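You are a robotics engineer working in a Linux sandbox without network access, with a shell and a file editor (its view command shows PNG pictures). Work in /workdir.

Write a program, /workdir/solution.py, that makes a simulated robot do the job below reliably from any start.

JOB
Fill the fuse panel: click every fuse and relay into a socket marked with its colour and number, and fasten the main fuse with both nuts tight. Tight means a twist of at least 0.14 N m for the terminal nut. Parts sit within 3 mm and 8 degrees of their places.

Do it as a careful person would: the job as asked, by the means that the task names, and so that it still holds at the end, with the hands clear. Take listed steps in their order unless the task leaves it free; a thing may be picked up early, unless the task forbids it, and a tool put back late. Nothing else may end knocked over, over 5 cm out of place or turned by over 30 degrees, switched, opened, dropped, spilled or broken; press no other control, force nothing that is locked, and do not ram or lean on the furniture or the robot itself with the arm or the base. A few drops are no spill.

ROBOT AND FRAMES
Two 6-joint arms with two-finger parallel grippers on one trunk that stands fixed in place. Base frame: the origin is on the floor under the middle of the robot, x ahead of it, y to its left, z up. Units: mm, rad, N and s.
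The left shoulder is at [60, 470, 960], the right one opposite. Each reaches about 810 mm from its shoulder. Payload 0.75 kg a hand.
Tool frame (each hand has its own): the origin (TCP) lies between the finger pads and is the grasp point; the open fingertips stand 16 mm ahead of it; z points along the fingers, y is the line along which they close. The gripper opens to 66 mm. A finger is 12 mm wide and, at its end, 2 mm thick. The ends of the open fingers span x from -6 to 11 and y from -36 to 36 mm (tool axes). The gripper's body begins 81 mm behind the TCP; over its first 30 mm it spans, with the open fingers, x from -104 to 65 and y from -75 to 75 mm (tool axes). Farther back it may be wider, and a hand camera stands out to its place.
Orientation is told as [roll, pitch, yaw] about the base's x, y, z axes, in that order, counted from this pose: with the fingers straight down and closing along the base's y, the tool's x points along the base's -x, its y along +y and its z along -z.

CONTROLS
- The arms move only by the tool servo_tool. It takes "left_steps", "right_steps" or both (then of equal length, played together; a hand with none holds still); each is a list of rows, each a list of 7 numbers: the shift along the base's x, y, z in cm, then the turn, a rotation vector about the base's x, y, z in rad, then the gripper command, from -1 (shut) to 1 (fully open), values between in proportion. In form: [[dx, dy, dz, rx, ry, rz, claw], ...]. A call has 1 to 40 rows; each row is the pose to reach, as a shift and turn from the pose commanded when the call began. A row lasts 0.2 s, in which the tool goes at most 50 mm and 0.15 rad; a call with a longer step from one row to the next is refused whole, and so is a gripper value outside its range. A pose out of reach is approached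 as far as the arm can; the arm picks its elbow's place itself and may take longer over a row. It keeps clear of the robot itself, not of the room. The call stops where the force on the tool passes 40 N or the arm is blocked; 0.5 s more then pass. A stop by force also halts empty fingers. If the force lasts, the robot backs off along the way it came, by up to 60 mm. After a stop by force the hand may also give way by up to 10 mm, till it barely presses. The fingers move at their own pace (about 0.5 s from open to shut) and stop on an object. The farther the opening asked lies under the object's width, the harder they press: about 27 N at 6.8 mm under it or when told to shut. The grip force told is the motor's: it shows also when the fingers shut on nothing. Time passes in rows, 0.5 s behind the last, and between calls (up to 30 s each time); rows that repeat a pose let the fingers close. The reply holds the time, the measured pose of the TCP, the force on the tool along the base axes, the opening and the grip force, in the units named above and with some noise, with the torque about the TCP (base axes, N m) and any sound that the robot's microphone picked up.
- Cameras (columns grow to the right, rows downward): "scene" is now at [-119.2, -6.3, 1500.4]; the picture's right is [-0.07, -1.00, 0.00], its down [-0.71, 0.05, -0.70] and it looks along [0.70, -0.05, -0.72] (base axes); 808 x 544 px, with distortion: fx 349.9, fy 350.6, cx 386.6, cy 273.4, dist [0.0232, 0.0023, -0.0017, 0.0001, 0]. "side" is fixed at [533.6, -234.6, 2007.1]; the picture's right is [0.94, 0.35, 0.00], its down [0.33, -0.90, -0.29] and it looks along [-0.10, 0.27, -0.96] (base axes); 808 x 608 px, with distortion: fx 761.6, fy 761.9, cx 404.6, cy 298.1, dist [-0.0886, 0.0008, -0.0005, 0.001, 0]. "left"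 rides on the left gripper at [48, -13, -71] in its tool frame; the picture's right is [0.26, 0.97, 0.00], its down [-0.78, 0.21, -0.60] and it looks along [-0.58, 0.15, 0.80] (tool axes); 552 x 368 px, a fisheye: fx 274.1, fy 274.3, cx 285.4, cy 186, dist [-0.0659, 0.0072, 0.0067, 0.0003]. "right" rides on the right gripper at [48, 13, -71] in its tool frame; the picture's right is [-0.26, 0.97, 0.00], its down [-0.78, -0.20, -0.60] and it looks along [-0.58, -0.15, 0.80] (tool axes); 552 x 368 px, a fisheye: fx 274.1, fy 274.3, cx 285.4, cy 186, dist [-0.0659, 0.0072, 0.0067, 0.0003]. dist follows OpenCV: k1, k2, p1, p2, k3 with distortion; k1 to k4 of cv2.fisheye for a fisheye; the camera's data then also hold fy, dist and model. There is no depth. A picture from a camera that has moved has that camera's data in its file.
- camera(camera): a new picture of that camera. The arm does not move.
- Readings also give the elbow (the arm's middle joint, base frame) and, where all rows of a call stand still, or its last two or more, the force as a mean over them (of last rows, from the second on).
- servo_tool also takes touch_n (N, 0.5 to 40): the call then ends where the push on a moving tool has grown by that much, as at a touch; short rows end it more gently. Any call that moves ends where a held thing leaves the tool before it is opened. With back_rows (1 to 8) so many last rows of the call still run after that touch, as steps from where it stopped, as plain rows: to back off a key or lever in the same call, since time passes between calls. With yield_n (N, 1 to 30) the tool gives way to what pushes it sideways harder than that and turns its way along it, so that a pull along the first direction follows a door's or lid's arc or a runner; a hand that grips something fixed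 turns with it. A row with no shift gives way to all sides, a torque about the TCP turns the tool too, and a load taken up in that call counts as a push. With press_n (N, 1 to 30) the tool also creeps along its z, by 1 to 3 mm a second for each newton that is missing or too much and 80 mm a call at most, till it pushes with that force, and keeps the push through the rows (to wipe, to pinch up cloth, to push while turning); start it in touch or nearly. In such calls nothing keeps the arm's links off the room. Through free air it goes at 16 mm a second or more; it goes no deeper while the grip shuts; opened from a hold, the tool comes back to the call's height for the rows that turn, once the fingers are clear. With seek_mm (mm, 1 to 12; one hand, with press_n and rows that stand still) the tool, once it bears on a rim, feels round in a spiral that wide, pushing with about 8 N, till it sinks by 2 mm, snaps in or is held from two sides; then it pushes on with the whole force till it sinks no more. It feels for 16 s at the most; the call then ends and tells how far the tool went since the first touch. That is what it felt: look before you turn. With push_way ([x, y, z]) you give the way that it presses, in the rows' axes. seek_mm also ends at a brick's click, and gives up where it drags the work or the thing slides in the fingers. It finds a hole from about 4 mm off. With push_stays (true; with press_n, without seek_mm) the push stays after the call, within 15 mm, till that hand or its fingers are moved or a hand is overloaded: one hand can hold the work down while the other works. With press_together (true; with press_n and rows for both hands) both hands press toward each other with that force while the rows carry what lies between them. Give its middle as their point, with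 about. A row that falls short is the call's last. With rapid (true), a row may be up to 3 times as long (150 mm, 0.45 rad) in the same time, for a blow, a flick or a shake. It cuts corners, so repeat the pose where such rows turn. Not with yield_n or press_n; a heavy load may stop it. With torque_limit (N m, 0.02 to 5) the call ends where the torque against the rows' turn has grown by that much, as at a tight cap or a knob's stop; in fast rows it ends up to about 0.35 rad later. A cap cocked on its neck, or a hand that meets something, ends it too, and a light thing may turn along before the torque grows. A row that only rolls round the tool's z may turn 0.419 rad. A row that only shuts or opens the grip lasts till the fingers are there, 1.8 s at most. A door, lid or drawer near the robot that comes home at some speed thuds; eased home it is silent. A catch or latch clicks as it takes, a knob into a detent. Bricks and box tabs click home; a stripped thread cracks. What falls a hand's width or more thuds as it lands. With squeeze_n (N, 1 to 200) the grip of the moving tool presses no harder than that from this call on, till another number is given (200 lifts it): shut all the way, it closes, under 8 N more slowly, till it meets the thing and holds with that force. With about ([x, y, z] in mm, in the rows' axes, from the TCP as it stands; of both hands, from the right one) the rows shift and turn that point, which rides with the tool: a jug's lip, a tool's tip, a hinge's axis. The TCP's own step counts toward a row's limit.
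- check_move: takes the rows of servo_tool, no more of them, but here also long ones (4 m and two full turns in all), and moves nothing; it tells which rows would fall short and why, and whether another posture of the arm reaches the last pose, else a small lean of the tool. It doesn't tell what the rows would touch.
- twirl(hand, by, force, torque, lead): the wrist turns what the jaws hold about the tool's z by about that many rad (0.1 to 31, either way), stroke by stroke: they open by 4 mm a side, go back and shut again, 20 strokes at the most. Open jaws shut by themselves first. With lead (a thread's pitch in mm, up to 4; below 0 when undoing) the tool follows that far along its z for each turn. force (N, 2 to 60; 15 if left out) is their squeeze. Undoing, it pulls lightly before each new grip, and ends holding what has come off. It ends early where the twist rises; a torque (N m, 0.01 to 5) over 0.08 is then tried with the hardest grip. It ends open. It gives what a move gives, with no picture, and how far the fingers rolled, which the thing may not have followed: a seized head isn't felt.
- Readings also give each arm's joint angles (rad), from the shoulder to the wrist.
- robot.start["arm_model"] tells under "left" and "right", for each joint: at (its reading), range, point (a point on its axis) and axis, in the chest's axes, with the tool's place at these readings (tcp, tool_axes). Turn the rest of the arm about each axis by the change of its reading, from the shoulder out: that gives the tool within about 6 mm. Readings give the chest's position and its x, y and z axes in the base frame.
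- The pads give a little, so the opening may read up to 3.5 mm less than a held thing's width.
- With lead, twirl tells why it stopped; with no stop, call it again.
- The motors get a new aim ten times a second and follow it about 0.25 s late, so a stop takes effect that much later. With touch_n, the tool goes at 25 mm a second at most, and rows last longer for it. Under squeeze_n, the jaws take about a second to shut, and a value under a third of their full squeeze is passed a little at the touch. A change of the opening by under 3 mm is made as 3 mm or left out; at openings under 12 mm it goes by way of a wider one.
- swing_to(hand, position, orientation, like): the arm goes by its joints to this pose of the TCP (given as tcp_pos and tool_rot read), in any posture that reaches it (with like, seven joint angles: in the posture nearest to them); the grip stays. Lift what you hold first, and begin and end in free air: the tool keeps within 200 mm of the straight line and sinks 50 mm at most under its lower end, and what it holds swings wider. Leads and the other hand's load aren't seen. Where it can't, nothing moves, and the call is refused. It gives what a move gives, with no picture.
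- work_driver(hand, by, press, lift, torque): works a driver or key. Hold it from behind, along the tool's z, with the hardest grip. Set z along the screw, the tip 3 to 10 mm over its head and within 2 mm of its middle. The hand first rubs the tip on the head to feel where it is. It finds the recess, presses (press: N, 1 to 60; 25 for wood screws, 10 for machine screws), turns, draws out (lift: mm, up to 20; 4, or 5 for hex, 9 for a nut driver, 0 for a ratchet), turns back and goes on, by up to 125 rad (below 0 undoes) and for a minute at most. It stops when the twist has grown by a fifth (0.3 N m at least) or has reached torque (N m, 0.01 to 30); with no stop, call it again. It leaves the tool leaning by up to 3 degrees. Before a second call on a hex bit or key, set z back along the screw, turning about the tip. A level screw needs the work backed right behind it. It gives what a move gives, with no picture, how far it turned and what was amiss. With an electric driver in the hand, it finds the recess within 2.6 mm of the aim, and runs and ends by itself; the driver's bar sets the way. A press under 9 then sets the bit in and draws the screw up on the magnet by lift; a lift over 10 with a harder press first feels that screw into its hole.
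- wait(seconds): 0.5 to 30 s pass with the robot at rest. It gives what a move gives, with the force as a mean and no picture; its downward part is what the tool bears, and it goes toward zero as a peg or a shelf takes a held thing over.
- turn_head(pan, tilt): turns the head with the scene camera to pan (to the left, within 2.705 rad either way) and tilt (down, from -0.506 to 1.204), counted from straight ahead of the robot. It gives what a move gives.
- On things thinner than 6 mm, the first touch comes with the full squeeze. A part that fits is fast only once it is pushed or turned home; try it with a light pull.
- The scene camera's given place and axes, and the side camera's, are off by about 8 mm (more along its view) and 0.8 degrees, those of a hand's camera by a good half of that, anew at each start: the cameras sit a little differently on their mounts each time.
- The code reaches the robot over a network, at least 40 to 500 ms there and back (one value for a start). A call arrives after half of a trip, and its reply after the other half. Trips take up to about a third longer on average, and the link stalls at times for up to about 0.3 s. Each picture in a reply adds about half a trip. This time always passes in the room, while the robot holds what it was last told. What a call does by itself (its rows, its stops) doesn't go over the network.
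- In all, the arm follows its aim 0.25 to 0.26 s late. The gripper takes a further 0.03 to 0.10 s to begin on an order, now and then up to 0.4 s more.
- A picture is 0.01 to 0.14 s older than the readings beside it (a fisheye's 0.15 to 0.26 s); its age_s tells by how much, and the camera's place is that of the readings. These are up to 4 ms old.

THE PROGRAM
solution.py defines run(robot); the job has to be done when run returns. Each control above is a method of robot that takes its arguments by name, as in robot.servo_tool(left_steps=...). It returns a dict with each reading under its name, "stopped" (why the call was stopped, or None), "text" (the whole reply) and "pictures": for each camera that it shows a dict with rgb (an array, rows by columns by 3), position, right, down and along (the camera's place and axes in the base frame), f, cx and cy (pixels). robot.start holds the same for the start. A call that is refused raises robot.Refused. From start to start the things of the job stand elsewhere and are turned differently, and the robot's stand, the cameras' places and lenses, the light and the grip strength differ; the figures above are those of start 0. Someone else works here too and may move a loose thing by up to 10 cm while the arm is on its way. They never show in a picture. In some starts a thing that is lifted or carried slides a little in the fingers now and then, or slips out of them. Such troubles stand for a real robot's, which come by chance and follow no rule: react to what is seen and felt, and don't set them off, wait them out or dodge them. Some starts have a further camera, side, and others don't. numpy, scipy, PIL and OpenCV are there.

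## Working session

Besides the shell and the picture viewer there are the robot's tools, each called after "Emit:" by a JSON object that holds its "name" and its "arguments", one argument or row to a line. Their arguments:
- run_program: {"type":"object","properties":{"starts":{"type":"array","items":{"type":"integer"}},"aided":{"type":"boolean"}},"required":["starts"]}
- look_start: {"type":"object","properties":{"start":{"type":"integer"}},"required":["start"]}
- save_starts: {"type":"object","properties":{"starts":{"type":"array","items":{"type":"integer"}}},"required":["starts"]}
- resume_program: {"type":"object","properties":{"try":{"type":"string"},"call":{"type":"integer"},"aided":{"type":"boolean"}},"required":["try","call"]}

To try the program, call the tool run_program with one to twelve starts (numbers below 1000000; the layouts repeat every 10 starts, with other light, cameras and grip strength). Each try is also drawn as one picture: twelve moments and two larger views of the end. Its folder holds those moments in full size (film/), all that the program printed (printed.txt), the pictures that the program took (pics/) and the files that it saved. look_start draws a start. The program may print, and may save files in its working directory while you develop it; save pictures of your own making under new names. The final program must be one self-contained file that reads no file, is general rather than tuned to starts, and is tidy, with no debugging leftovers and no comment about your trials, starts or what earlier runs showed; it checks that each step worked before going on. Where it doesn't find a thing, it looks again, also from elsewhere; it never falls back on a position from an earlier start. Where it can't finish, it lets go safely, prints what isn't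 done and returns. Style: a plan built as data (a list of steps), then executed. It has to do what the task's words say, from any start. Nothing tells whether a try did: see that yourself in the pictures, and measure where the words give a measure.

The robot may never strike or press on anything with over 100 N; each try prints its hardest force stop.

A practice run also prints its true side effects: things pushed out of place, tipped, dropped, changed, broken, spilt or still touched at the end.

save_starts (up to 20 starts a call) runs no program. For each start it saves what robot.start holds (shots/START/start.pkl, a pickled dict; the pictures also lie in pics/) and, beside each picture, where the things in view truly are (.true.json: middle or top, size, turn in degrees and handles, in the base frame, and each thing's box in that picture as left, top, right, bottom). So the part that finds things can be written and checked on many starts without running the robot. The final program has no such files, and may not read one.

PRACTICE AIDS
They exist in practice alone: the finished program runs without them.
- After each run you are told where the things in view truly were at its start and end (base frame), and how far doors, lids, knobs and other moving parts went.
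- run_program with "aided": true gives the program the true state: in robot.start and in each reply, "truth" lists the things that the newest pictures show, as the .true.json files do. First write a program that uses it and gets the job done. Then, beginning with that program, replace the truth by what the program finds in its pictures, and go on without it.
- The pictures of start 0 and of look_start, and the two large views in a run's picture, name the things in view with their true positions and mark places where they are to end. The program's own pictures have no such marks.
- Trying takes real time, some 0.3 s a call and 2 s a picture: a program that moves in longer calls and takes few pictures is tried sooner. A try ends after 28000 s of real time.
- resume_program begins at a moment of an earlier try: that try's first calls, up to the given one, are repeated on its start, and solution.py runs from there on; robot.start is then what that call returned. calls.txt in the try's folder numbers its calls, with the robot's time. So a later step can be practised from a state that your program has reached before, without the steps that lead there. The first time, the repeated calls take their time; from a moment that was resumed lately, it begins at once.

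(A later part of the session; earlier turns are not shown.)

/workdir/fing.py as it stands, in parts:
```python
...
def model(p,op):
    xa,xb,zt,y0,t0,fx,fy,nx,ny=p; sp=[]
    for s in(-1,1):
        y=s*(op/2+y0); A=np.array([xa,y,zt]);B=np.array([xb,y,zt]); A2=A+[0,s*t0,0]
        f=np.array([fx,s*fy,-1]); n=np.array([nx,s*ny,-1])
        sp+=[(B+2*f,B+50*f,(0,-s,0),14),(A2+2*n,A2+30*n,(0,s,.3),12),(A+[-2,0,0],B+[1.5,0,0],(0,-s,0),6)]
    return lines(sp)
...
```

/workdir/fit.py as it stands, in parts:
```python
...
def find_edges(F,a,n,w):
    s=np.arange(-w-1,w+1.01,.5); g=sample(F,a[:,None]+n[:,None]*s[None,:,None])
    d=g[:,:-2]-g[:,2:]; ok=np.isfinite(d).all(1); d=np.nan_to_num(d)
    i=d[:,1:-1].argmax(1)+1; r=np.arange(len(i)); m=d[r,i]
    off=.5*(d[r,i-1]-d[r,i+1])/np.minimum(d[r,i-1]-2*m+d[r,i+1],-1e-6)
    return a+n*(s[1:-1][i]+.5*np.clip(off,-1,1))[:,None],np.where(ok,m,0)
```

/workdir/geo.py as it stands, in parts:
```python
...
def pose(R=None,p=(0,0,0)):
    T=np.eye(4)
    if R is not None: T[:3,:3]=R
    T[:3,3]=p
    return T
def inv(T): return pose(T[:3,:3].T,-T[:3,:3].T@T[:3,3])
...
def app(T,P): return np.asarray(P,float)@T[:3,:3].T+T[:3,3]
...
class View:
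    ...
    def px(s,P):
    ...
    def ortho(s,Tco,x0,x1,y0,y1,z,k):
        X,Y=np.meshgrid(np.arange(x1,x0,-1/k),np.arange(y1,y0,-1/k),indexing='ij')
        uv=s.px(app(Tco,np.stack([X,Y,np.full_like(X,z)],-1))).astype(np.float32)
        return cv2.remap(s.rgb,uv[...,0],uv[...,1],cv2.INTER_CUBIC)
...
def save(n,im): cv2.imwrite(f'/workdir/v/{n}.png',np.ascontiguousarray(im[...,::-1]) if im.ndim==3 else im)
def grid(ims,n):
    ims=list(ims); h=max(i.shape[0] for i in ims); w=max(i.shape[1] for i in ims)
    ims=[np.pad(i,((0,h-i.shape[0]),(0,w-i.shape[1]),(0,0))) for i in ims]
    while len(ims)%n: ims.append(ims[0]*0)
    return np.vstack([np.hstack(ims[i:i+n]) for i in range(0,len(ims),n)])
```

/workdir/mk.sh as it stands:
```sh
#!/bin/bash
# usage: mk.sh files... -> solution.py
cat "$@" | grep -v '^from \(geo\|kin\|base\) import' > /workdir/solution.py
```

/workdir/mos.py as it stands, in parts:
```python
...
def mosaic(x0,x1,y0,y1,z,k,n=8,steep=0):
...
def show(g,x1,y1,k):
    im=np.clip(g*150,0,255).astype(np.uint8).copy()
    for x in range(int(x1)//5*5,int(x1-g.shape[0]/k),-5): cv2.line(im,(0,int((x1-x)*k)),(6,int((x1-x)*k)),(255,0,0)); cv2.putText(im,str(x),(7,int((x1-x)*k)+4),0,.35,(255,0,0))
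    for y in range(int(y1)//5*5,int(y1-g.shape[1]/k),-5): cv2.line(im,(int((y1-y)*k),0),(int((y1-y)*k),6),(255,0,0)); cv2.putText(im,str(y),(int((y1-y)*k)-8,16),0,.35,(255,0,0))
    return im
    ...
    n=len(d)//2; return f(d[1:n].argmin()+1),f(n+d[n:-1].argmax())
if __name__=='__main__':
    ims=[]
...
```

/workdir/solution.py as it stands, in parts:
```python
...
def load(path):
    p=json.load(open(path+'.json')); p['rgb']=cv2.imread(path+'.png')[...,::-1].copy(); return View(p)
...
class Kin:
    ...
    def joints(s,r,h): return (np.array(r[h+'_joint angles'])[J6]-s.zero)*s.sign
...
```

View /workdir/v/a.png

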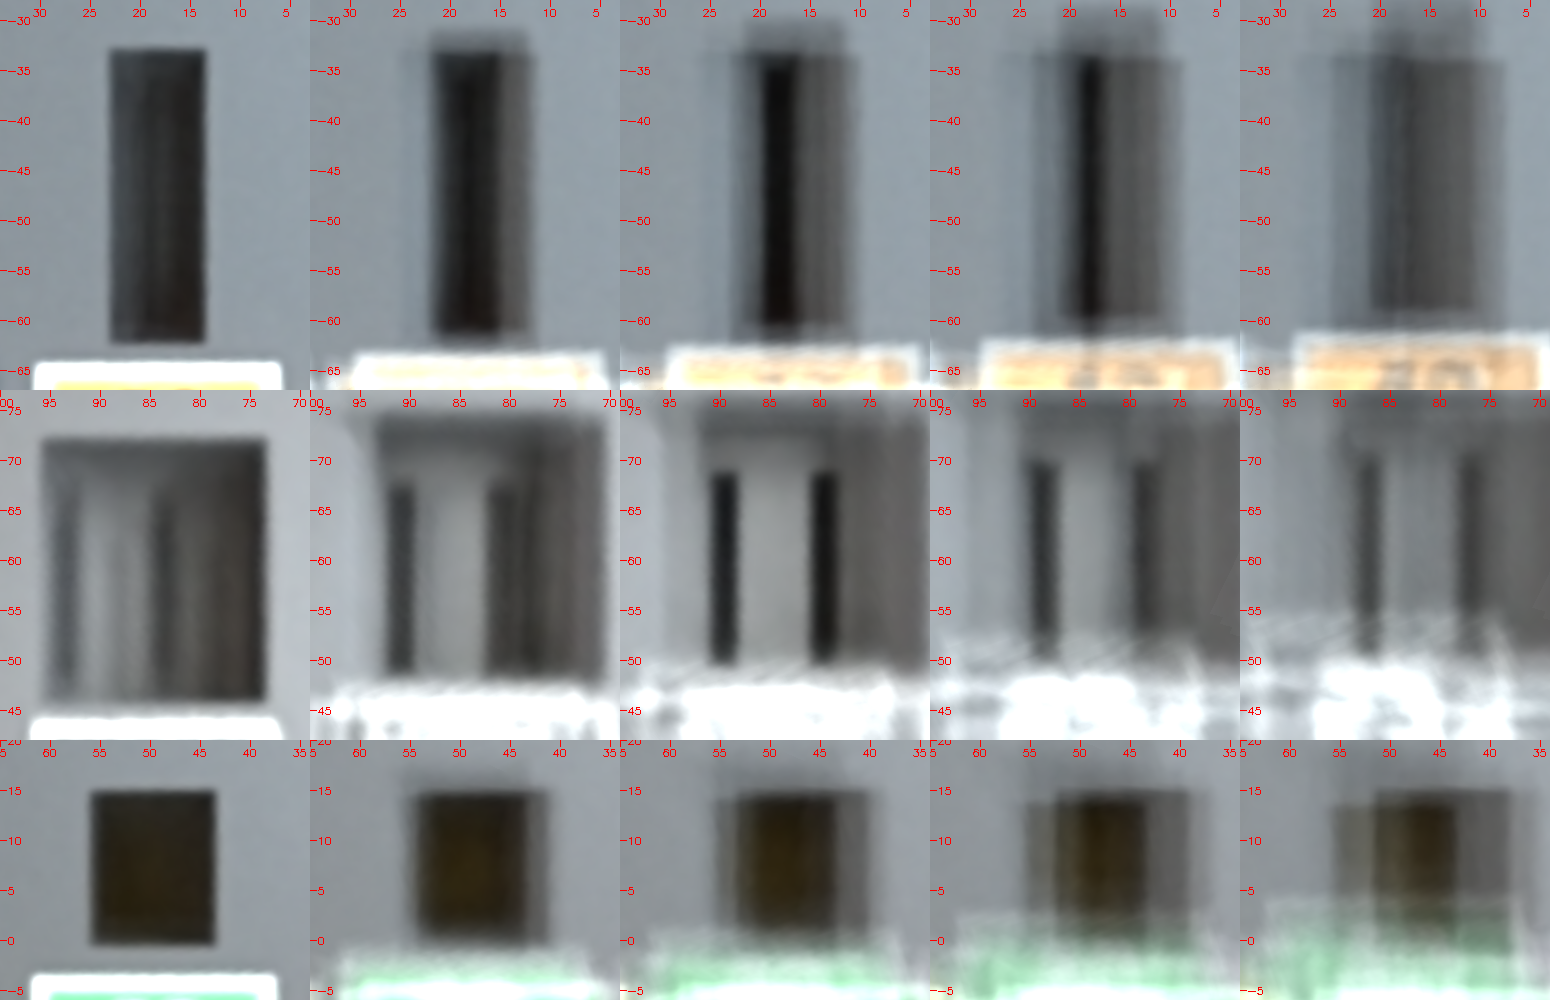

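```bash
cd /workdir; cat > mos2.py <<'E'
from mos import *
def side(v,T,c,w,z0,z1,k=9):
    d=inv(T)[:3,3]-[*c,0]; az=np.arctan2(d[1],d[0]); u=np.array([-np.sin(az),np.cos(az),0])
    A=T@pose(np.array([[0,0,1],-u,np.cross([0,0,1],-u)]).T,(*c,0))
    im=v.ortho(A,z0,z1,-w,w,0,k).copy()
    for x in range(int(z1)//5*5,z0,-5): cv2.line(im,(0,int((z1-x)*k)),(6,int((z1-x)*k)),(255,0,0)); cv2.putText(im,str(x),(7,int((z1-x)*k)+4),0,.35,(255,0,0))
    for y in range(-w//5*5,w,5): cv2.line(im,(int((w-y)*k),0),(int((w-y)*k),8 if y else 400),(255,0,0))
    cv2.putText(im,'az%d el%d'%(np.degrees(az),np.degrees(np.arctan2(d[2]-10,np.hypot(*d[:2])))),(30,25),0,.45,(0,255,0))
    return im
def best(c,z,VV,n):
    o=[]
    for v,T,m in VV:
        d=inv(T)[:3,3]-[*c,z]; uv=v.px(app(T,[[*c,z-10],[*c,z+12]])).round().astype(int)
        if (uv>10).all() and (uv<[540,358]).all() and not m[uv[:,1],uv[:,0]].any(): o.append((np.hypot(*d[:2])/(d@d),v,T))
    o.sort(key=lambda t:-t[0]); return [t[1:] for t in o[:n]]
if __name__=='__main__':
    ims=[side(v,T,c,15,-10,35) for c in[(7.2,-48.2),(7.2,-99)] for v,T in best(c,10,V,6)]
    a=grid(ims,6)
    b=np.hstack([show(mosaic(-8,22,-114,-34,z,6.7,10,3),22,-34,6.7) for z in(3,4,5)])
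    save('a',grid([a,b],1)[:a.shape[0]+b.shape[0]])
E
python3 mos2.py
```

```text
(no output)
```

View /workdir/v/a.png

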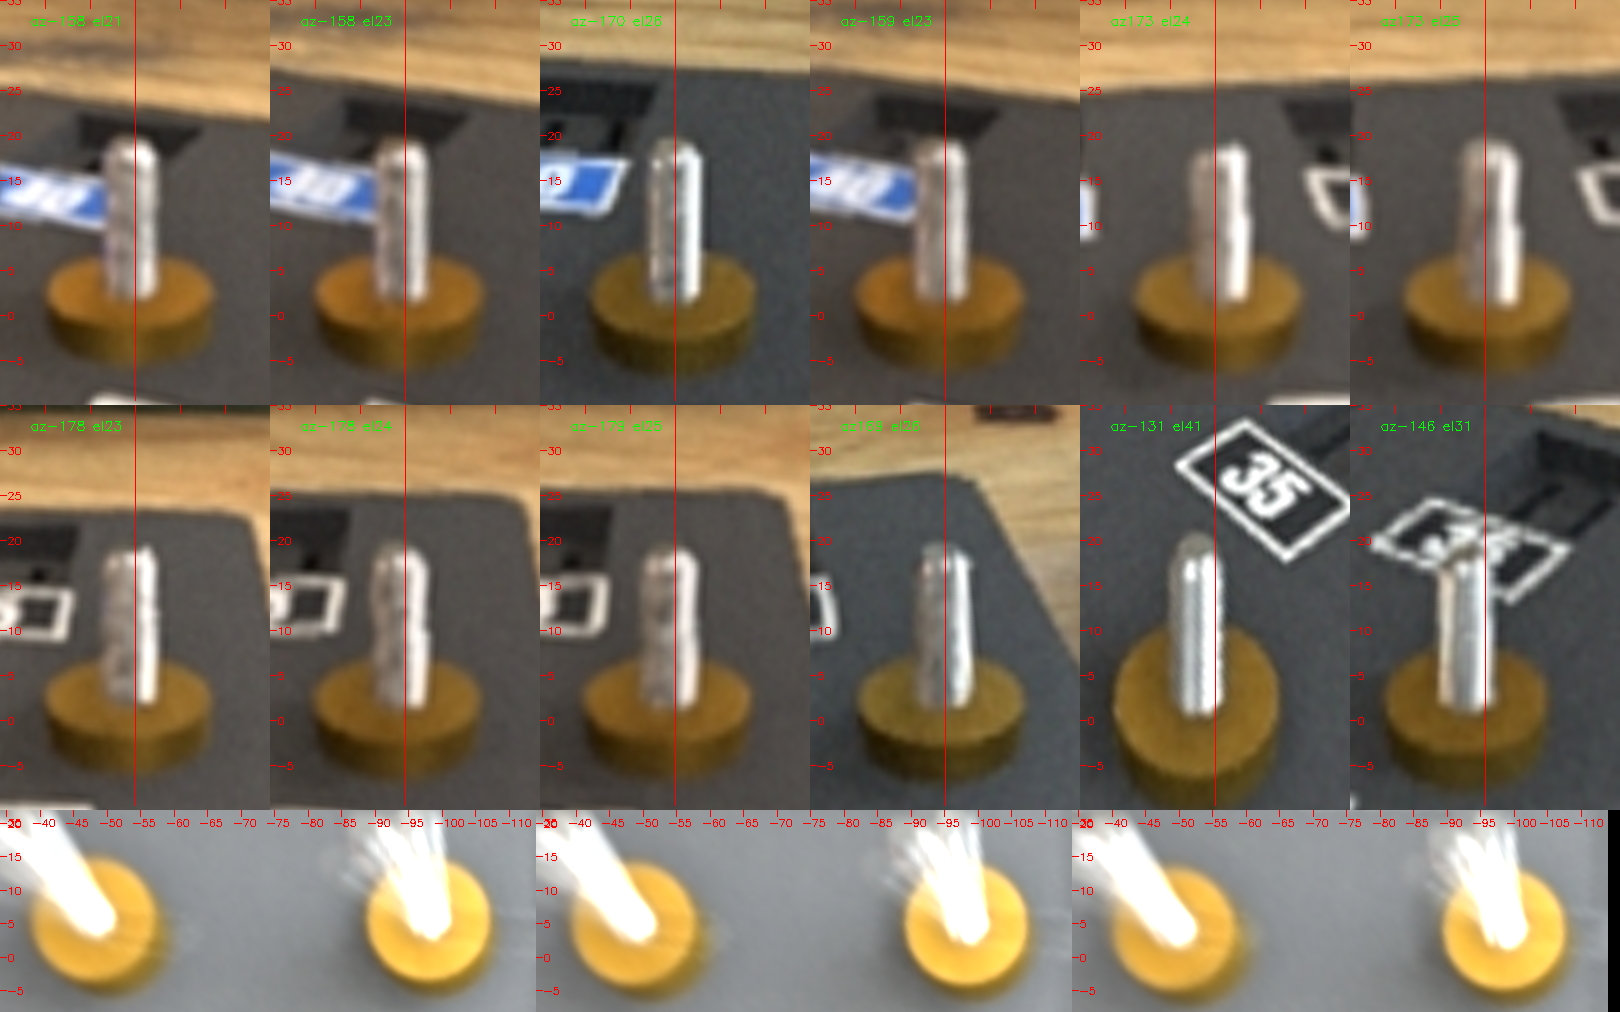

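```bash
cd /workdir; cat > mos3.py <<'E'
from mos2 import *
for c in[(5.3,-47.8),(5.3,-97.8)]:
    VV=best(c,10,V,40); x=np.array([*c,3,9.])
    for w in(3,2,2):
        M=[]
        for v,T in VV:
            d=inv(T)[:3,3]-[*c,0]; az=np.arctan2(d[1],d[0]); a=az+np.pi+np.r_[np.linspace(.7,1.5,5),-np.linspace(.7,1.5,5)]
            U=np.c_[np.cos(a),np.sin(a),0*a]; E=np.stack([x[:3]+x[3]*U,np.cross(U,[0,0,1]),U],1)
            p,n=normals(v,T,E); e,m=find_edges(cv2.GaussianBlur(v.img[...,0]-v.img[...,2],(0,0),.6),p,n,w); M.append((v,T,U,e,n,m>8))
        r=least_squares(lambda x:np.concatenate([((v.px(app(T,x[:3]+x[3]*U))-e)*n).sum(1)[ok] for v,T,U,e,n,ok in M]),x,loss='soft_l1',f_scale=.3); x=r.x
    print(x.round(2),np.median(abs(r.fun)))
E
python3 mos3.py
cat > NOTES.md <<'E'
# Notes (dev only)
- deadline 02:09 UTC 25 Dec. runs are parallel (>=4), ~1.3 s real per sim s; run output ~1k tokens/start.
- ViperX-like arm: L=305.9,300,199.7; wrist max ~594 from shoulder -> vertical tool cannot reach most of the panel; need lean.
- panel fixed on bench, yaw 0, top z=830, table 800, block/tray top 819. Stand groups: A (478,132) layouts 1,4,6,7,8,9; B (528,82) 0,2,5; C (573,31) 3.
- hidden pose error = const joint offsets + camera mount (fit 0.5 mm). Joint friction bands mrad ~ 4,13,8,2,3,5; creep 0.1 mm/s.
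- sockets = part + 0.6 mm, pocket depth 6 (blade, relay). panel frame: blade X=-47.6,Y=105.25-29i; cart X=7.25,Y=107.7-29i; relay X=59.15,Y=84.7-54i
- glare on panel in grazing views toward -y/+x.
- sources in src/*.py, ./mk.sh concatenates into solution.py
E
mkdir -p src; cat > src/a_geo.py <<'E'
import itertools

import cv2
import numpy as np
from scipy import ndimage
from scipy.optimize import least_squares
from scipy.spatial.transform import Rotation

# ----------------------------------------------------------------------------------------------
# Geometry. Poses are 4 x 4 matrices. "World" is the panel's frame: its origin is the middle of
# the panel's top, x runs from the blade row to the relay row, z is up. Units: mm, rad, N.
# ----------------------------------------------------------------------------------------------

EX, EY, EZ = np.eye(3)
DOWN = np.diag([-1.0, 1.0, -1.0])
norm = np.linalg.norm


def pose(R=None, p=(0, 0, 0)):
    T = np.eye(4)
    if R is not None:
        T[:3, :3] = R
    T[:3, 3] = p
    return T


def shift(*p):
    return pose(None, np.ravel(p))


def inv(T):
    return pose(T[:3, :3].T, -T[:3, :3].T @ T[:3, 3])


def rot(vector):
    return cv2.Rodrigues(np.asarray(vector, float))[0]


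def rotvec(R):
    return Rotation.from_matrix(R[:3, :3]).as_rotvec()


def rx(a):
    return rot((a, 0, 0))


def ry(a):
    return rot((0, a, 0))


def rz(a):
    return rot((0, 0, a))


def apply(T, P):
    return np.asarray(P, float) @ T[:3, :3].T + T[:3, 3]


def twist(x):
    return pose(rot(x[3:6]), x[:3])


def untwist(T):
    return np.r_[T[:3, 3], rotvec(T)]


def blend(A, B, t):
    return pose(A[:3, :3] @ rot(t * rotvec(A[:3, :3].T @ B[:3, :3])), A[:3, 3] * (1 - t) + B[:3, 3] * t)


def unit(v):
    return np.asarray(v, float) / (norm(v, axis=-1, keepdims=True) + 1e-12)


def wrap(a, period=2 * np.pi):
    return (a + period / 2) % period - period / 2


def heading(v):
    return np.arctan2(v[1], v[0])


def nearest_rotation(M):
    u, _, vt = np.linalg.svd(np.asarray(M, float))
    return u @ vt


def leaning(azimuth, lean, camera_low=True):
    """Tool axes for fingers that point down, tipped by `lean` so that the wrist lies toward `azimuth`."""
    return rz(azimuth + np.pi) @ ry(-lean) @ rz(0 if camera_low else np.pi) @ DOWN


class Trouble(Exception):
    """A step did not come off; the text says what was seen or felt."""


E
cat > src/b_model.py <<'E'
# ----------------------------------------------------------------------------------------------
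# Dimensions of the panel, the parts and the gripper.
# ----------------------------------------------------------------------------------------------

BENCH = -30.0
HOLDER_TOP = -11.0
PANEL_SIZE = (168.0, 248.0)

# Size of each body. A part's own frame has its origin under the middle of the body, as it is fitted.
BODY = {"blade": (29.0, 9.0, 21.5), "cartridge": (15.0, 12.0, 28.0), "relay": (26.0, 22.0, 24.0),
        "main": (17.0, 25.0, 14.0), "nut": (18.0, 18.0, 14.0)}
PINS = {"blade": 12.5, "cartridge": 0.0, "relay": 12.0, "main": 0.0, "nut": 0.0}
POCKET = {"blade": 6.0, "cartridge": 14.0, "relay": 6.0}

# Kind, socket middle and label middle.
SOCKETS = ([("blade", (-47.6, 105.25 - 29 * i), (-72.0, 105.3 - 29 * i)) for i in range(8)]
           + [("cartridge", (7.25, 107.7 - 29 * i), (-11.2, 107.7 - 29 * i)) for i in range(5)]
           + [("relay", (59.15, 84.7 - 54 * i), (36.17, 84.65 - 54 * i)) for i in range(4)])
LABELS = [(*label, 15.1, 24.1) for _, _, label in SOCKETS] + [(-14.7, -73.0, 9.1, 44.1)]
STUDS = np.array([(5.3, -47.8), (5.3, -97.8)])
STUD_TOP, COLLAR_TOP = 19.5, 3.0

# Sections of a finger along the tool's z: z, x from, x to, y from, y to (y outward from the tip's face).
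FINGER = np.array([(16, -2.5, 7.5, 0.0, 1.7), (-20, -15.7, 15.0, 3.7, 17.3), (-40, -23.0, 20.0, 5.8, 25.0),
                   (-47, -26.0, 29.0, 6.0, 27.0), (-60, -29.0, 31.0, 6.0, 28.0), (-81, -21.0, 23.0, 6.0, 28.0)])
FINGERTIP = np.array([2.5, 0.0, 16.0])
FULL_OPENING = 66.0


def lines(spec):
    """Turns (from, to, outward, count) into an array of (point, tangent, outward) along edges."""
    out = []
    for a, b, outward, count in spec:
        a, b = np.array(a, float), np.array(b, float)
        out += [[a + (b - a) * (i + 0.5) / count, unit(b - a), outward] for i in range(count)]
    return np.array(out, float).reshape(-1, 3, 3)


def moved(T, edges):
    return np.stack([apply(T, edges[:, 0]), edges[:, 1] @ T[:3, :3].T, edges[:, 2] @ T[:3, :3].T], 1)


def rectangle(x, y, length, width, sign=1):
    spec = []
    for s in (-1, 1):
        u, v = x + s * length / 2, y + s * width / 2
        spec.append(((u, y - 0.4 * width, 0), (u, y + 0.4 * width, 0), (s * sign, 0, 0), max(2, round(width / 4))))
        spec.append(((x - 0.4 * length, v, 0), (x + 0.4 * length, v, 0), (0, s * sign, 0), max(2, round(length / 4))))
    return lines(spec)


LABEL_EDGES = np.concatenate([rectangle(*label) for label in LABELS])
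SOCKET_EDGES = [rectangle(*middle, BODY[kind][0] + 0.55, BODY[kind][1] + 0.55, -1) for kind, middle, _ in SOCKETS]


def finger_edges(opening):
    """The straight edges of both fingers that outline them for the hand's camera."""
    spec = []
    for s in (-1, 1):
        y = s * (opening / 2 + 0.05)
        near, far = np.array([7.43, y, 16.0]), np.array([-2.41, y, 16.0])
        outer = near + s * 1.6 * EY
        back, front = np.array([-0.366, s * 0.104, -1]), np.array([0.205, s * 0.433, -1])
        spec += [(far + 2 * back, far + 50 * back, (0, -s, 0), 14),
                 (outer + 2 * front, outer + 30 * front, (0, s, 0.3), 12),
                 (near - 2 * EX, far + 1.5 * EX, (0, -s, 0), 6)]
    return lines(spec)


def finger_points(opening, heights, across=2):
    """Points on the outline of the fingers: array of (finger, height, point, xyz)."""
    x0, x1, y0, y1 = (np.interp(-heights, -FINGER[:, 0], FINGER[:, k])[:, None] for k in range(1, 5))
    t = np.linspace(0, 1, across)
    u, v = np.r_[t, t, 0, 1], np.r_[0 * t, 0 * t + 1, 0.5, 0.5]
    x, y = x0 + (x1 - x0) * u, opening / 2 + y0 + (y1 - y0) * v
    return np.array([np.stack([x, s * y, heights[:, None] + 0 * x], -1) for s in (-1, 1)])


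E
cat > src/c_view.py <<'E'
# ----------------------------------------------------------------------------------------------
# Pictures, and fitting of edge models to them.
# ----------------------------------------------------------------------------------------------

def sample(image, uv):
    """The image at these pixels; NaN outside it."""
    flat = uv.astype(np.float32).reshape(-1, uv.shape[-2], 2)
    values = cv2.remap(image, flat[..., 0], flat[..., 1], cv2.INTER_LINEAR, borderValue=(np.nan,) * 4)
    return values.reshape(uv.shape[:-1] + image.shape[2:])


class View:
    """One picture with its lens. `given` is the camera's pose as told, `T` takes world points to its axes."""

    def __init__(self, picture):
        self.rgb = np.asarray(picture["rgb"], np.float32)
        axes = np.array([picture["right"], picture["down"], picture["along"]], float).T
        self.given = pose(nearest_rotation(axes), picture["position"])
        self.f = np.array([picture["f"], picture.get("fy", picture["f"])], float)
        self.c = np.array([picture["cx"], picture["cy"]], float)
        self.k = np.r_[np.asarray(picture.get("dist", ()), float), np.zeros(5)]
        self.fisheye = picture.get("model") == "fisheye"
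        self.T = inv(self.given)
        self.hidden = np.zeros(self.rgb.shape[:2], bool)
        if self.fisheye:
            rows, columns = np.indices(self.hidden.shape)
            self.hidden = np.hypot(columns - self.c[0], rows - self.c[1]) > 0.99 * self.f[0]

    @property
    def eye(self):
        return inv(self.T)[:3, 3]

    def project(self, P):
        """Pixels of points in the camera's axes."""
        x, y, z, k = P[..., 0], P[..., 1], P[..., 2], self.k
        if self.fisheye:
            r = np.hypot(x, y) + 1e-9
            angle = np.arctan2(r, z)
            t = np.minimum(angle * angle, 2.5)
            gain = angle * (1 + t * (k[0] + t * (k[1] + t * (k[2] + t * k[3])))) / r
            u, v = gain * x, gain * y
        else:
            x, y = x / np.maximum(z, 1), y / np.maximum(z, 1)
            r2 = np.minimum(x * x + y * y, 4.0)
            gain = 1 + r2 * (k[0] + r2 * (k[1] + r2 * k[4]))
            u = x * gain + 2 * k[2] * x * y + k[3] * (r2 + 2 * x * x)
            v = y * gain + k[2] * (r2 + 2 * y * y) + 2 * k[3] * x * y
        return np.stack([u, v], -1) * self.f + self.c

    def pixels(self, P):
        return self.project(apply(self.T, P))

    def cover(self, corners, grow=2):
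        """Mask of the convex body with these corners (camera's axes)."""
        t = np.linspace(0, 1, 5)[:, None, None, None]
        points = (corners[None, :, None] * t + corners[None, None] * (1 - t)).reshape(-1, 3)
        mask = np.zeros(self.hidden.shape, np.uint8)
        hull = cv2.convexHull(self.project(points).round().astype(np.int32))
        cv2.fillConvexPoly(mask, hull, 1)
        if grow:
            cv2.polylines(mask, [hull], True, 1, 2 * grow + 1)
        return mask > 0

    def feature(self, values, blur=0.6, hide=None):
        """A smoothed feature image with NaN where something is in the way."""
        image = cv2.GaussianBlur(values, (0, 0), blur)
        image[self.hidden if hide is None else self.hidden | hide] = np.nan
        return image

    def grey(self, blur=0.6, hide=None):
        return self.feature(np.sqrt(self.rgb.mean(2) + 8), blur, hide)

    def colour(self, blur=0.6, hide=None):
        return self.feature(np.sqrt(self.rgb + 8), blur, hide)


def ground(xs, ys, z):
    x, y = np.meshgrid(xs, ys, indexing="ij")
    return np.stack([x, y, np.full(x.shape, float(z))], -1)


def normals(view, T, edges):
    """Pixels of the edge points and their outward normals in the picture."""
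    P = apply(T, edges[:, 0])
    at = view.project(P)
    along = view.project(P + 0.1 * edges[:, 1] @ T[:3, :3].T) - at
    out = view.project(P + 0.1 * edges[:, 2] @ T[:3, :3].T) - at
    n = unit(along[:, ::-1] * (1, -1))
    return at, n * np.where((n * out).sum(1) < 0, -1, 1)[:, None]


def find_steps(image, at, n, reach):
    """Offset and height of the clearest step along each normal: a fall in a one-channel image, else any change."""
    s = np.arange(-reach - 1, reach + 1.01, 0.5)
    values = sample(image, at[:, None] + n[:, None] * s[None, :, None])
    step = values[:, :-2] - values[:, 2:]
    if step.ndim == 3:
        step = norm(step, axis=2) / np.sqrt(step.shape[2])
    seen = np.isfinite(step).all(1)
    step = np.nan_to_num(step)
    inner = step[:, 1:-1]
    peak = (inner >= step[:, :-2]) & (inner >= step[:, 2:])
    i = (inner * peak * np.exp(-0.5 * (s[2:-2] / reach) ** 2)).argmax(1) + 1
    k = np.arange(len(i))
    low, top, high = step[k, i - 1], step[k, i], step[k, i + 1]
    offset = s[1:-1][i] + 0.5 * np.clip(0.5 * (low - high) / np.minimum(low - 2 * top + high, -1e-6), -1, 1)
    return offset, np.where(seen, top * peak[k, i - 1], np.nan)


class Fit:
    """Result of `align`: correction X, its information matrix, and how many edge points bear it out."""

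    def __init__(self, X, information, good, seen):
        self.X, self.information, self.good, self.seen = X, information, good, seen
        self.support = good / max(seen, 1)


def align(sights, sigma, X=None, reaches=(4, 2.5, 1.5, 1.5), floor=0.35):
    """Finds the small motion X that lays models on pictures. A sight is (view, image, T, edges), seen at T @ X."""
    X = np.eye(4) if X is None else X
    prior = np.diag(np.r_[1 / np.asarray(sigma, float) ** 2, 1 / 0.25 ** 2])
    swell = 0.0
    for reach in reaches:
        found, seen = [], 0
        for view, image, T, edges in sights:
            at, n = normals(view, T @ X, edges)
            offset, height = find_steps(image, at, n, reach)
            ok = np.nan_to_num(height) > floor
            seen += np.isfinite(height).sum()
            found.append((view, T, edges[ok, 0], (at + n * offset[:, None])[ok], n[ok], height[ok]))
        for _ in range(3):
            rows, misses, weights = [], [], []
            for view, T, P, target, n, height in found:
                Q = apply(T @ X, P)
                at = view.project(Q)
                G = np.stack([((view.project(Q + 0.01 * d) - at) * n).sum(1) / 0.01 for d in (T @ X)[:3, :3].T], 1)
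                rows.append(np.c_[G, np.cross(P, G), np.ones(len(P))])
                misses.append(((at - target) * n).sum(1) + swell)
                weights.append(np.minimum(1, height / (3 * floor)))
            J, miss = np.concatenate(rows), np.concatenate(misses)
            w = np.concatenate(weights) / (1 + (4 * miss / reach) ** 2) / 0.45 ** 2
            H = J.T @ (J * w[:, None])
            step = -np.linalg.solve(H + prior, J.T @ (w * miss) + prior @ np.r_[untwist(X), swell])
            X, swell = X @ twist(step), swell + step[6]
    information = H[:6, :6] - np.outer(H[:6, 6], H[:6, 6]) / (H[6, 6] + prior[6, 6])
    return Fit(X, information, int((np.abs(miss) < 0.8).sum()), int(seen))


def search(sights, sigma, seed=0, gap=2.0, cap=2.5, first=2500):
    """Wide search for the motion that gives most contrast across the edges; a start for `align`."""
    rng = np.random.default_rng(seed)
    sigma = np.asarray(sigma, float)
    outward = [normals(view, T, edges)[1] for view, _, T, edges in sights]
    best, spread = np.zeros(6), np.eye(6)
    for turn in range(7):
        tries = best + rng.normal(size=(first if turn == 0 else 400, 6)) @ spread.T
        tries[0] = best
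        R = Rotation.from_rotvec(tries[:, 3:] * sigma[3:]).as_matrix()
        score = -0.5 * cap * (tries ** 2).sum(1)
        for (view, image, T, edges), n in zip(sights, outward):
            at = view.project(apply(T, edges[:, 0] @ R.transpose(0, 2, 1) + (tries[:, :3] * sigma[:3])[:, None]))
            half = n * gap * (1.3 - 0.1 * turn)
            step = sample(image, at - half) - sample(image, at + half)
            if step.ndim == 3:
                step = norm(step, axis=2) / np.sqrt(step.shape[2])
            score += np.nan_to_num(np.clip(step, -cap, cap), nan=0.2 * cap).sum(1)
        top = tries[np.argsort(-score)[:20]]
        best = top[0]
        spread = np.linalg.cholesky(0.7 * (top - best).T @ (top - best) / len(top) + 0.1 * spread @ spread.T)
    return twist(best * sigma)


E
cat > src/d_arm.py <<'E'
# ----------------------------------------------------------------------------------------------
# One arm: kinematics, self-calibration, and moves that make up for sag and friction.
# ----------------------------------------------------------------------------------------------

JOINTS = [0, 1, 3, 4, 5, 6]
MAX_REACH = 592.0


class Kinematics:
    """Waist, shoulder, elbow and a roll-pitch-roll wrist; all angles are zero with the arm straight up."""

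    def __init__(self, model, chest):
        points, tip = np.array(model["point"])[JOINTS] + chest, np.array(model["tcp"]) + chest
        self.shoulder = points[1]
        self.links = norm(np.diff([points[1], points[2], points[4], tip], axis=0), axis=1)
        q = self.inverse(pose(nearest_rotation(np.array(model["tool_axes"]).T), tip))
        sign = np.sign((self.jacobian(q)[3:].T * np.array(model["axis"])[JOINTS]).sum(1))
        zero = np.array(model["at"])[JOINTS] - sign * q
        self.limits = np.sort((np.array(model["range"])[JOINTS] - zero[:, None]) * sign[:, None], 1)

    def chain(self, q):
        R, p, axes, points = np.eye(3), self.shoulder, [], []
        for angle, axis, length in zip(q, (EZ, EY, EY, EZ, EY, EZ), (0, self.links[0], 0, self.links[1], 0, self.links[2])):
            axes.append(R @ axis)
            points.append(p)
            R = R @ rot(axis * angle)
            p = p + R[:, 2] * length
        return pose(R, p), np.array(axes), np.array(points)

    def forward(self, q):
        return self.chain(q)[0]

    def jacobian(self, q):
        T, axes, points = self.chain(q)
        return np.vstack([np.cross(axes, T[:3, 3] - points).T, axes.T])

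    def wrist(self, T):
        return T[:3, 3] - T[:3, 2] * self.links[2] - self.shoulder

    def inverse(self, T):
        w, (a, b) = self.wrist(T), self.links[:2]
        elbow = np.arccos(np.clip((w @ w - a * a - b * b) / (2 * a * b), -1, 1))
        lift = np.arctan2(np.hypot(w[0], w[1]), w[2]) - np.arctan2(b * np.sin(elbow), a + b * np.cos(elbow))
        M = (rz(heading(w)) @ ry(lift + elbow)).T @ T[:3, :3]
        return np.array([heading(w), lift, elbow, np.arctan2(M[1, 2], M[0, 2]),
                         np.arccos(np.clip(M[2, 2], -1, 1)), np.arctan2(M[2, 1], -M[2, 0])])

    def reach(self, q):
        a, b = self.links[:2]
        return np.sqrt(a * a + b * b + 2 * a * b * np.cos(max(q[2], 0)))

    def weight(self, q):
        """Rough torque of the arm's own weight on each joint, N m."""
        T, axes, points = self.chain(q)
        masses = ((2, (points[1] + points[2]) / 2, 0.8), (3, (points[2] + points[4]) / 2, 0.75),
                  (6, apply(T, (-15, 0, -115)), 0.9))
        torque = np.zeros(6)
        for carried_by, middle, mass in masses:
            torque[:carried_by] += (axes * np.cross(middle - points, -9.81e-3 * mass * EZ)).sum(1)[:carried_by]
        return torque


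class Arm:
    def __init__(self, robot, side):
        self.robot, self.side = robot, side
        self.sign = 1 if side == "left" else -1
        start = robot.start
        self.kin = Kinematics(start["arm_model"][side], np.array(start["chest position"]))
        self.note(start)
        self.given_mount = inv(self.read) @ View(start["pictures"][side]).given
        self.command = self.read
        self.claw = 1.0
        self.base = np.eye(4)               # the panel in the robot's base frame, as this arm has it
        self.offsets = np.zeros(6)          # true joint angles less those that are read
        self.mount = self.given_mount       # the camera in the tool's frame
        self.local = np.eye(4)              # what the latest picture adds to the calibration
        self.sightings, self.finger_fit = [], None
        self.lags = []
        self.sag = np.array([0, 0.002, 0.004, 0.01, 0.01, 0.01])
        self.band = np.array([0.004, 0.013, 0.008, 0.003, 0.003, 0.005])
        self.bias = np.zeros(6)
        self.sounds = []

    # -- readings

    def note(self, reply):
        self.reply = reply
        R = Rotation.from_euler("xyz", reply[self.side + "_tool_rot"]).as_matrix() @ DOWN
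        self.read = pose(R, reply[self.side + "_tcp_pos"])
        self.opening = reply[self.side + "_opening"]
        self.force = np.array(reply.get(self.side + "_mean force", reply[self.side + "_contact_force"]), float)

    @property
    def q(self):
        return self.kin.inverse(self.read)

    def tool_at(self, q):
        return inv(self.base) @ self.kin.forward(q + self.offsets) @ self.local

    @property
    def tool(self):
        return self.tool_at(self.q)

    def joints_for(self, T):
        return self.kin.inverse(self.base @ T @ inv(self.local)) - self.offsets

    def slack(self, T):
        """How far a pose lies inside the arm's reach and joint ranges, in mm or their like."""
        q = self.joints_for(T)
        stretch = max(self.kin.reach(q), norm(self.kin.wrist(self.base @ T)) - 4)
        ranges = np.minimum(q - self.kin.limits[:, 0], self.kin.limits[:, 1] - q).min() - 0.08
        return min(MAX_REACH - stretch, 150 * ranges, 150 * (q[4] - 0.3), stretch - 230)

    # -- pictures

    def look(self):
        view = View(self.robot.camera(camera=self.side)["pictures"][self.side])
        self.read = view.given @ inv(self.given_mount)
        view.q, view.opening, view.bare = self.q, self.opening, view.hidden
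        self.locate(view)
        return view

    def locate(self, view):
        """Gives a picture its pose in the world and masks the fingers in it."""
        view.tool = self.tool_at(view.q)
        view.T = inv(view.tool @ self.mount)
        view.hidden = view.bare.copy()
        for finger in apply(inv(self.mount), finger_points(view.opening, FINGER[:, 0])[:, :, :4]):
            for a, b in zip(finger, finger[1:]):
                view.hidden |= view.cover(np.r_[a, b])

    def calibrate(self, base_guess):
        """Joint offsets, camera mount and panel pose from all sightings of the panel and of the fingers."""
        sigma = np.r_[40, 40, 30, 0.15, [0.035] * 6, [5.0] * 3, [0.008] * 3]

        def unpack(y):
            x = y * sigma
            return base_guess @ pose(rz(x[3]), x[:3]), x[4:10], inv(twist(x[10:16])) @ self.given_mount

        def misfit(y):
            base, offsets, mount = unpack(y)
            out = [y]
            for q, camera, root, frame in self.sightings:
                predicted = inv(base) @ self.kin.forward(q + offsets) @ mount
                out.append(root @ untwist(inv(frame) @ inv(predicted) @ camera @ frame))
            if self.finger_fit:
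                seen, root = self.finger_fit
                out.append(root @ untwist(seen @ inv(mount)))
            return np.concatenate(out)

        result = least_squares(misfit, np.zeros(16), loss="soft_l1", f_scale=1.5, max_nfev=25)
        self.base, self.offsets, self.mount = unpack(result.x)
        self.local = np.eye(4)
        return np.sqrt(np.mean(result.fun[16:] ** 2))

    # -- moves

    def play(self, poses, claw=None, **options):
        """Sends commanded poses (base frame) as rows; returns why the arm stopped, or None."""
        self.claw = self.claw if claw is None else claw
        for first in range(0, len(poses), 40):
            batch = poses[first:first + 40]
            rows = [[*(T[:3, 3] - self.command[:3, 3]) / 10, *rotvec(T[:3, :3] @ self.command[:3, :3].T), self.claw]
                    for T in batch]
            reply = self.robot.servo_tool(**{self.side + "_steps": [[float(v) for v in row] for row in rows]}, **options)
            self.command = batch[-1]
            self.note(reply)
            if reply["stopped"]:
                self.command = self.kin.forward(self.q + self.lead(self.q, 0))
                return reply["stopped"]
        return None

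    def anchor(self):
        """Makes the commanded pose a known one."""
        angles = Rotation.from_matrix(self.read[:3, :3] @ DOWN).as_euler("xyz")
        command = self.read
        self.note(self.robot.swing_to(hand=self.side, position=command[:3, 3].tolist(), orientation=angles.tolist(),
                                      like=self.reply[self.side + "_joint angles"]))
        self.command = command

    def lead(self, q, way):
        """By how much the command has to lead each joint that moves that way."""
        return self.bias - self.sag * self.kin.weight(q) + self.band * way

    def learn(self, way):
        """Refits sag and friction to the lag of those joints that have just moved a clear way."""
        q = self.q
        self.lags = self.lags[-60:] + [(self.kin.weight(q), way, self.kin.inverse(self.command) - q)]
        weight, ways, lag = (np.array(column) for column in zip(*self.lags))
        for j in range(6):
            use = ways[:, j] != 0
            A = np.c_[np.ones(use.sum()), -weight[use, j], ways[use, j]] / 0.003
            prior = np.diag([1 / 0.004, 1 / (0.003 if j < 3 else 0.02), 1 / 0.003])
            guess = prior @ (0, 0.002, (0.004, 0.013, 0.008, 0.003, 0.003, 0.005)[j])
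            fit = np.linalg.lstsq(np.r_[A, prior], np.r_[lag[use, j] / 0.003, guess], rcond=None)[0]
            self.bias[j], self.sag[j], self.band[j] = fit[0], fit[1], max(fit[2], 0.001)

    def follow(self, path, speed, claw=None, ease=True, extra=0.0):
        """Runs through joint angles (as read) at `speed` mm a row, leading each joint by its sag and friction."""
        path = np.array([self.q] + list(path))
        tools = [self.kin.forward(q) for q in path]
        cost = [max(norm(B[:3, 3] - A[:3, 3]) / speed, norm(rotvec(inv(A) @ B)) / min(0.13, speed / 200), 1e-6)
                for A, B in zip(tools, tools[1:])]
        along = np.r_[0, np.cumsum(cost)]
        marks = np.linspace(0, along[-1], int(np.ceil(along[-1])) + 1)[1:]
        if ease and along[-1] > 1.5:
            marks = np.r_[marks[:-1], along[-1] - 0.3, along[-1]]
        lag = self.kin.inverse(self.command) - path[0]
        previous, run, commands = path[0], np.zeros(6), []
        for mark in marks:
            q = np.array([np.interp(mark, along, column) for column in path.T])
            run = np.where((q - previous) * run < 0, 0, run) + q - previous
            lag = lag + self.lead(q, 0) - self.lead(previous, 0)
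            lag = lag + np.clip(self.lead(q, np.sign(run)) - lag, *(np.abs(q - previous) * 6 * [[-1], [1]]))
            commands.append(self.kin.forward(q + lag + extra))
            previous = q
        stopped = self.play(self.spaced(commands), claw)
        if stopped:
            raise Trouble(f"the {self.side} arm was stopped: {stopped}")
        return np.sign(run) * (np.abs(run) > 0.03)

    def spaced(self, commands):
        """Adds rows where a step would be longer than allowed."""
        out, last = [], self.command
        for T in commands:
            count = int(np.ceil(max(norm(T[:3, 3] - last[:3, 3]) / 48, norm(rotvec(inv(last) @ T)) / 0.145, 1e-9)))
            out += [blend(last, T, (i + 1) / count) for i in range(count)]
            last = T
        return out

    def line(self, A, B):
        count = int(max(norm(B[:3, 3] - A[:3, 3]) / 12, norm(rotvec(inv(A) @ B)) / 0.08)) + 1
        return [self.joints_for(blend(A, B, (i + 1) / count)) for i in range(count)]

    def glide(self, *poses, speed=20, claw=None):
        """Moves the tool along straight lines through these world poses."""
        return self.follow([q for A, B in zip((self.tool,) + poses, poses) for q in self.line(A, B)], speed, claw)

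    def arc(self, a, b):
        count = int(np.abs(b - a).max() / 0.06) + 1
        return [a + (b - a) * (i + 1) / count for i in range(count)]

    def swing(self, T, claw=None):
        """Moves to a world pose by the joints."""
        self.local = np.eye(4)
        self.learn(self.follow(self.arc(self.q, self.joints_for(T)), 40, claw))

    def grip(self, opening, **options):
        return self.play([self.command] * 2, float(np.clip(2 * opening / FULL_OPENING - 1, -1, 1)), **options)

    def settle(self, T, point=FINGERTIP, across=0.5, height=1.0, turn=0.012, tries=6):
        """Brings a point of the tool to its place in pose T, against the joints' friction. Returns the error."""
        edges = {way: self.lead(self.q, way) for way in (-1, 1)}
        for attempt in range(tries + 1):
            q, tool = self.q, self.tool
            error = np.r_[apply(T, point) - apply(tool, point), rotvec(T[:3, :3] @ tool[:3, :3].T)]
            if attempt == tries or (norm(error[:2]) < across and abs(error[2]) < height and norm(error[3:]) < turn):
                return error
            J = np.kron(np.eye(2), self.base[:3, :3].T) @ self.kin.jacobian(q + self.offsets)
            J[:3] += np.cross(J[3:].T, tool[:3, :3] @ point).T
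            scale = 1 / np.array([across, across, height, turn, turn, turn])
            step = self.cheapest_step(J * scale[:, None], error * scale)
            way = np.sign(step)
            lag = self.kin.inverse(self.command) - q
            edge = np.where(way > 0, np.maximum(edges[1], lag), np.minimum(edges[-1], lag))
            turning = way * (edge - lag) > self.band
            target = np.where(way == 0, lag, step + edge - 0.2 * turning * way * self.band)
            stopped = self.play(self.spaced([self.kin.forward(q + (lag + target) / 2), self.kin.forward(q + target)]))
            if stopped:
                raise Trouble(f"the {self.side} arm was stopped: {stopped}")
            lag, went = self.kin.inverse(self.command) - self.q, (self.q - q) * way
            for w in (-1, 1):
                edges[w] = np.where((way == w) & ((went > 0.0008) | (w * (lag - edges[w]) > 0)), lag, edges[w])

    def cheapest_step(self, J, error):
        """The joint step that brings the error within bounds with few of the stiff joints moving."""
        best = None
        for heavy in itertools.product((False, True), repeat=4):
            use = np.array([*heavy[:3], True, True, heavy[3]])
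            step = np.zeros(6)
            step[use] = np.linalg.lstsq(np.r_[J[:, use], 12 * np.eye(use.sum())], np.r_[error, np.zeros(use.sum())], rcond=None)[0]
            cost = ((J @ step - error) ** 2).sum() + np.dot(heavy, (0.2, 0.3, 0.3, 0.1)) + 400 * step @ step
            if best is None or cost < best[0]:
                best = cost, step
        return np.where(np.abs(best[1]) < 0.0003, 0, best[1])


E
cat > src/e_panel.py <<'E'
# ----------------------------------------------------------------------------------------------
# Finding the panel, and calibrating an arm on its labels.
# ----------------------------------------------------------------------------------------------

def find_panel(view):
    """The panel's pose in the base frame from an overview picture, with a score from 0 to 1."""
    step = 2.0
    xs, ys = np.arange(250, 850, step), np.arange(-450, 600, step)
    grey = np.sqrt(view.rgb.max(2) + 8)
    best = (-1.0, None)
    for z in (830, 790, 870):
        top = np.nan_to_num(sample(grey, view.pixels(ground(xs, ys, z))), nan=8.0)
        top = cv2.GaussianBlur(top, (0, 0), 1.0) - cv2.GaussianBlur(top, (0, 0), 9.0)
        for yaw in np.radians(np.arange(-24, 25, 3)):
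            P = ground(np.arange(-42, 43) * step, np.arange(-62, 63) * step, 0) @ rz(yaw)
            pattern = np.zeros(P.shape[:2], np.float32)
            for x, y, length, width in LABELS:
                pattern[(np.abs(P[..., 0] - x) < length / 2) & (np.abs(P[..., 1] - y) < width / 2)] = 1
            pattern = cv2.GaussianBlur(pattern, (0, 0), 1.5) - cv2.GaussianBlur(pattern, (0, 0), 9.0)
            scores = cv2.matchTemplate(top, pattern, cv2.TM_CCOEFF_NORMED)
            i, j = np.unravel_index(scores.argmax(), scores.shape)
            score = scores[i, j] - 0.02 * (z != 830)
            if score > best[0]:
                best = (score, pose(rz(yaw), (xs[i + 42], ys[j + 62], z)))
    return best


def fit_panel(arm, view, sigma, empty=range(len(SOCKETS)), hide=None, wide=False):
    """Fits the panel to a hand camera's picture; the correction is a motion in the tool's frame."""
    edges = moved(inv(view.tool), np.concatenate([LABEL_EDGES] + [SOCKET_EDGES[i] for i in empty]))
    T = inv(arm.mount)
    sights = [(view, view.grey(hide=hide), T, edges)]
    if not wide:
        return align(sights, sigma, reaches=(3, 2, 1.5))
    rough = [(view, view.grey(1.5, hide), T, edges[:len(LABEL_EDGES):2])]
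    best = None
    for seed in range(6):
        fit = align(sights, 2 * np.asarray(sigma), search(rough, sigma, seed, first=4000))
        if best is None or fit.good > best.good:
            best = fit
        if best.support > 0.7:
            break
    return best


def root_of(information, sigma):
    """Square root of the information that is left once an error of `sigma` is allowed for."""
    covariance = np.linalg.inv(information + 1e-6 * np.diag(1 / np.square(sigma))) + np.diag(np.square(sigma))
    return np.linalg.cholesky(np.linalg.inv(covariance)).T


def record_sighting(arm, view, fit):
    camera = view.tool @ inv(fit.X) @ arm.mount
    arm.sightings.append((view.q, camera, root_of(fit.information, [0.3] * 3 + [0.0015] * 3), inv(arm.mount)))


def fit_fingers(arm, views):
    """Finds the camera's place on the gripper from the fingers' outline, in pictures with changing background."""
    sights = []
    for opening in sorted({round(view.opening / 10) for view in views}):
        group = [view for view in views if round(view.opening / 10) == opening]
        mean = np.mean([view.rgb.mean(2) for view in group], 0)
        image = -cv2.GaussianBlur(np.sqrt(mean + 8), (0, 0), 0.6)
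        sights.append((group[0], image, inv(arm.given_mount), finger_edges(np.mean([view.opening for view in group]))))
    sigma = [5.0] * 3 + [0.008] * 3
    fit = max((align(sights, sigma, search(sights, sigma, seed, gap=3.0, cap=1.5), floor=0.2) for seed in range(4)),
              key=lambda fit: fit.good)
    arm.finger_fit = (inv(fit.X) @ arm.given_mount, root_of(fit.information, [0.1] * 3 + [0.001] * 3))
    arm.mount = arm.finger_fit[0]
    return fit


E
cat > dev.py <<'E'
import pickle, json, glob, sys, time
for _f in sorted(glob.glob('/workdir/src/[a-y]_*.py')): exec(compile(open(_f).read(),_f,'exec'))
np.set_printoptions(suppress=True,linewidth=180)
def save(n,im): cv2.imwrite(f'/workdir/v/{n}.png',np.ascontiguousarray(np.clip(np.nan_to_num(im),0,255).astype(np.uint8)[...,::-1] if im.ndim==3 else im))
def grid(ims,n):
    ims=[np.clip(np.nan_to_num(i),0,255).astype(np.uint8) for i in ims]; h=max(i.shape[0] for i in ims); w=max(i.shape[1] for i in ims)
    ims=[np.pad(i,((0,h-i.shape[0]),(0,w-i.shape[1]),(0,0))) for i in ims]
    while len(ims)%n: ims.append(ims[0]*0)
    return np.vstack([np.hstack(ims[i:i+n]) for i in range(0,len(ims),n)])
def start(s): return pickle.load(open(f'/workdir/shots/{s}/start.pkl','rb'))
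def loadpic(path):
    p=json.load(open(path+'.json')); p['rgb']=cv2.imread(path+'.png')[...,::-1].copy(); return p
class FakeRobot:
    def __init__(s,n): s.start=start(n)
E
cat > t1.py <<'E'
from dev import *
for s in range(20):
    t=time.time(); sc,T=find_panel(View(start(s)['pictures']['scene'])); print(s,round(sc,2),untwist(T).round(2),round(time.time()-t,1))
for s in (0,14,8,3):
    L=pickle.load(open(f'runs/005_start{s}/log.pkl','rb'))
    sc,Tp=find_panel(View([l for l in L if l['tag']=='scene'][0]['pic'])); print(s,sc,untwist(Tp).round(2))
    for h in('left','right'):
        arm=Arm(FakeRobot(s),h); arm.base=Tp; V=[]; t=time.time()
        for l in L:
            if l['tag'] in('cal','fing') and l['c']==h:
                v=View(l['pic']); v.q=arm.kin.inverse(v.given@inv(arm.given_mount)); v.opening=l['r'][h+'_opening']; v.bare=v.hidden; v.tag=l['tag']; V.append(v)
        f=fit_fingers(arm,V[:10]); print(h,'fing',f.good,f.seen,untwist(f.X).round(3))
        out=[]
        for i,v in enumerate([v for v in V if v.tag=='cal']):
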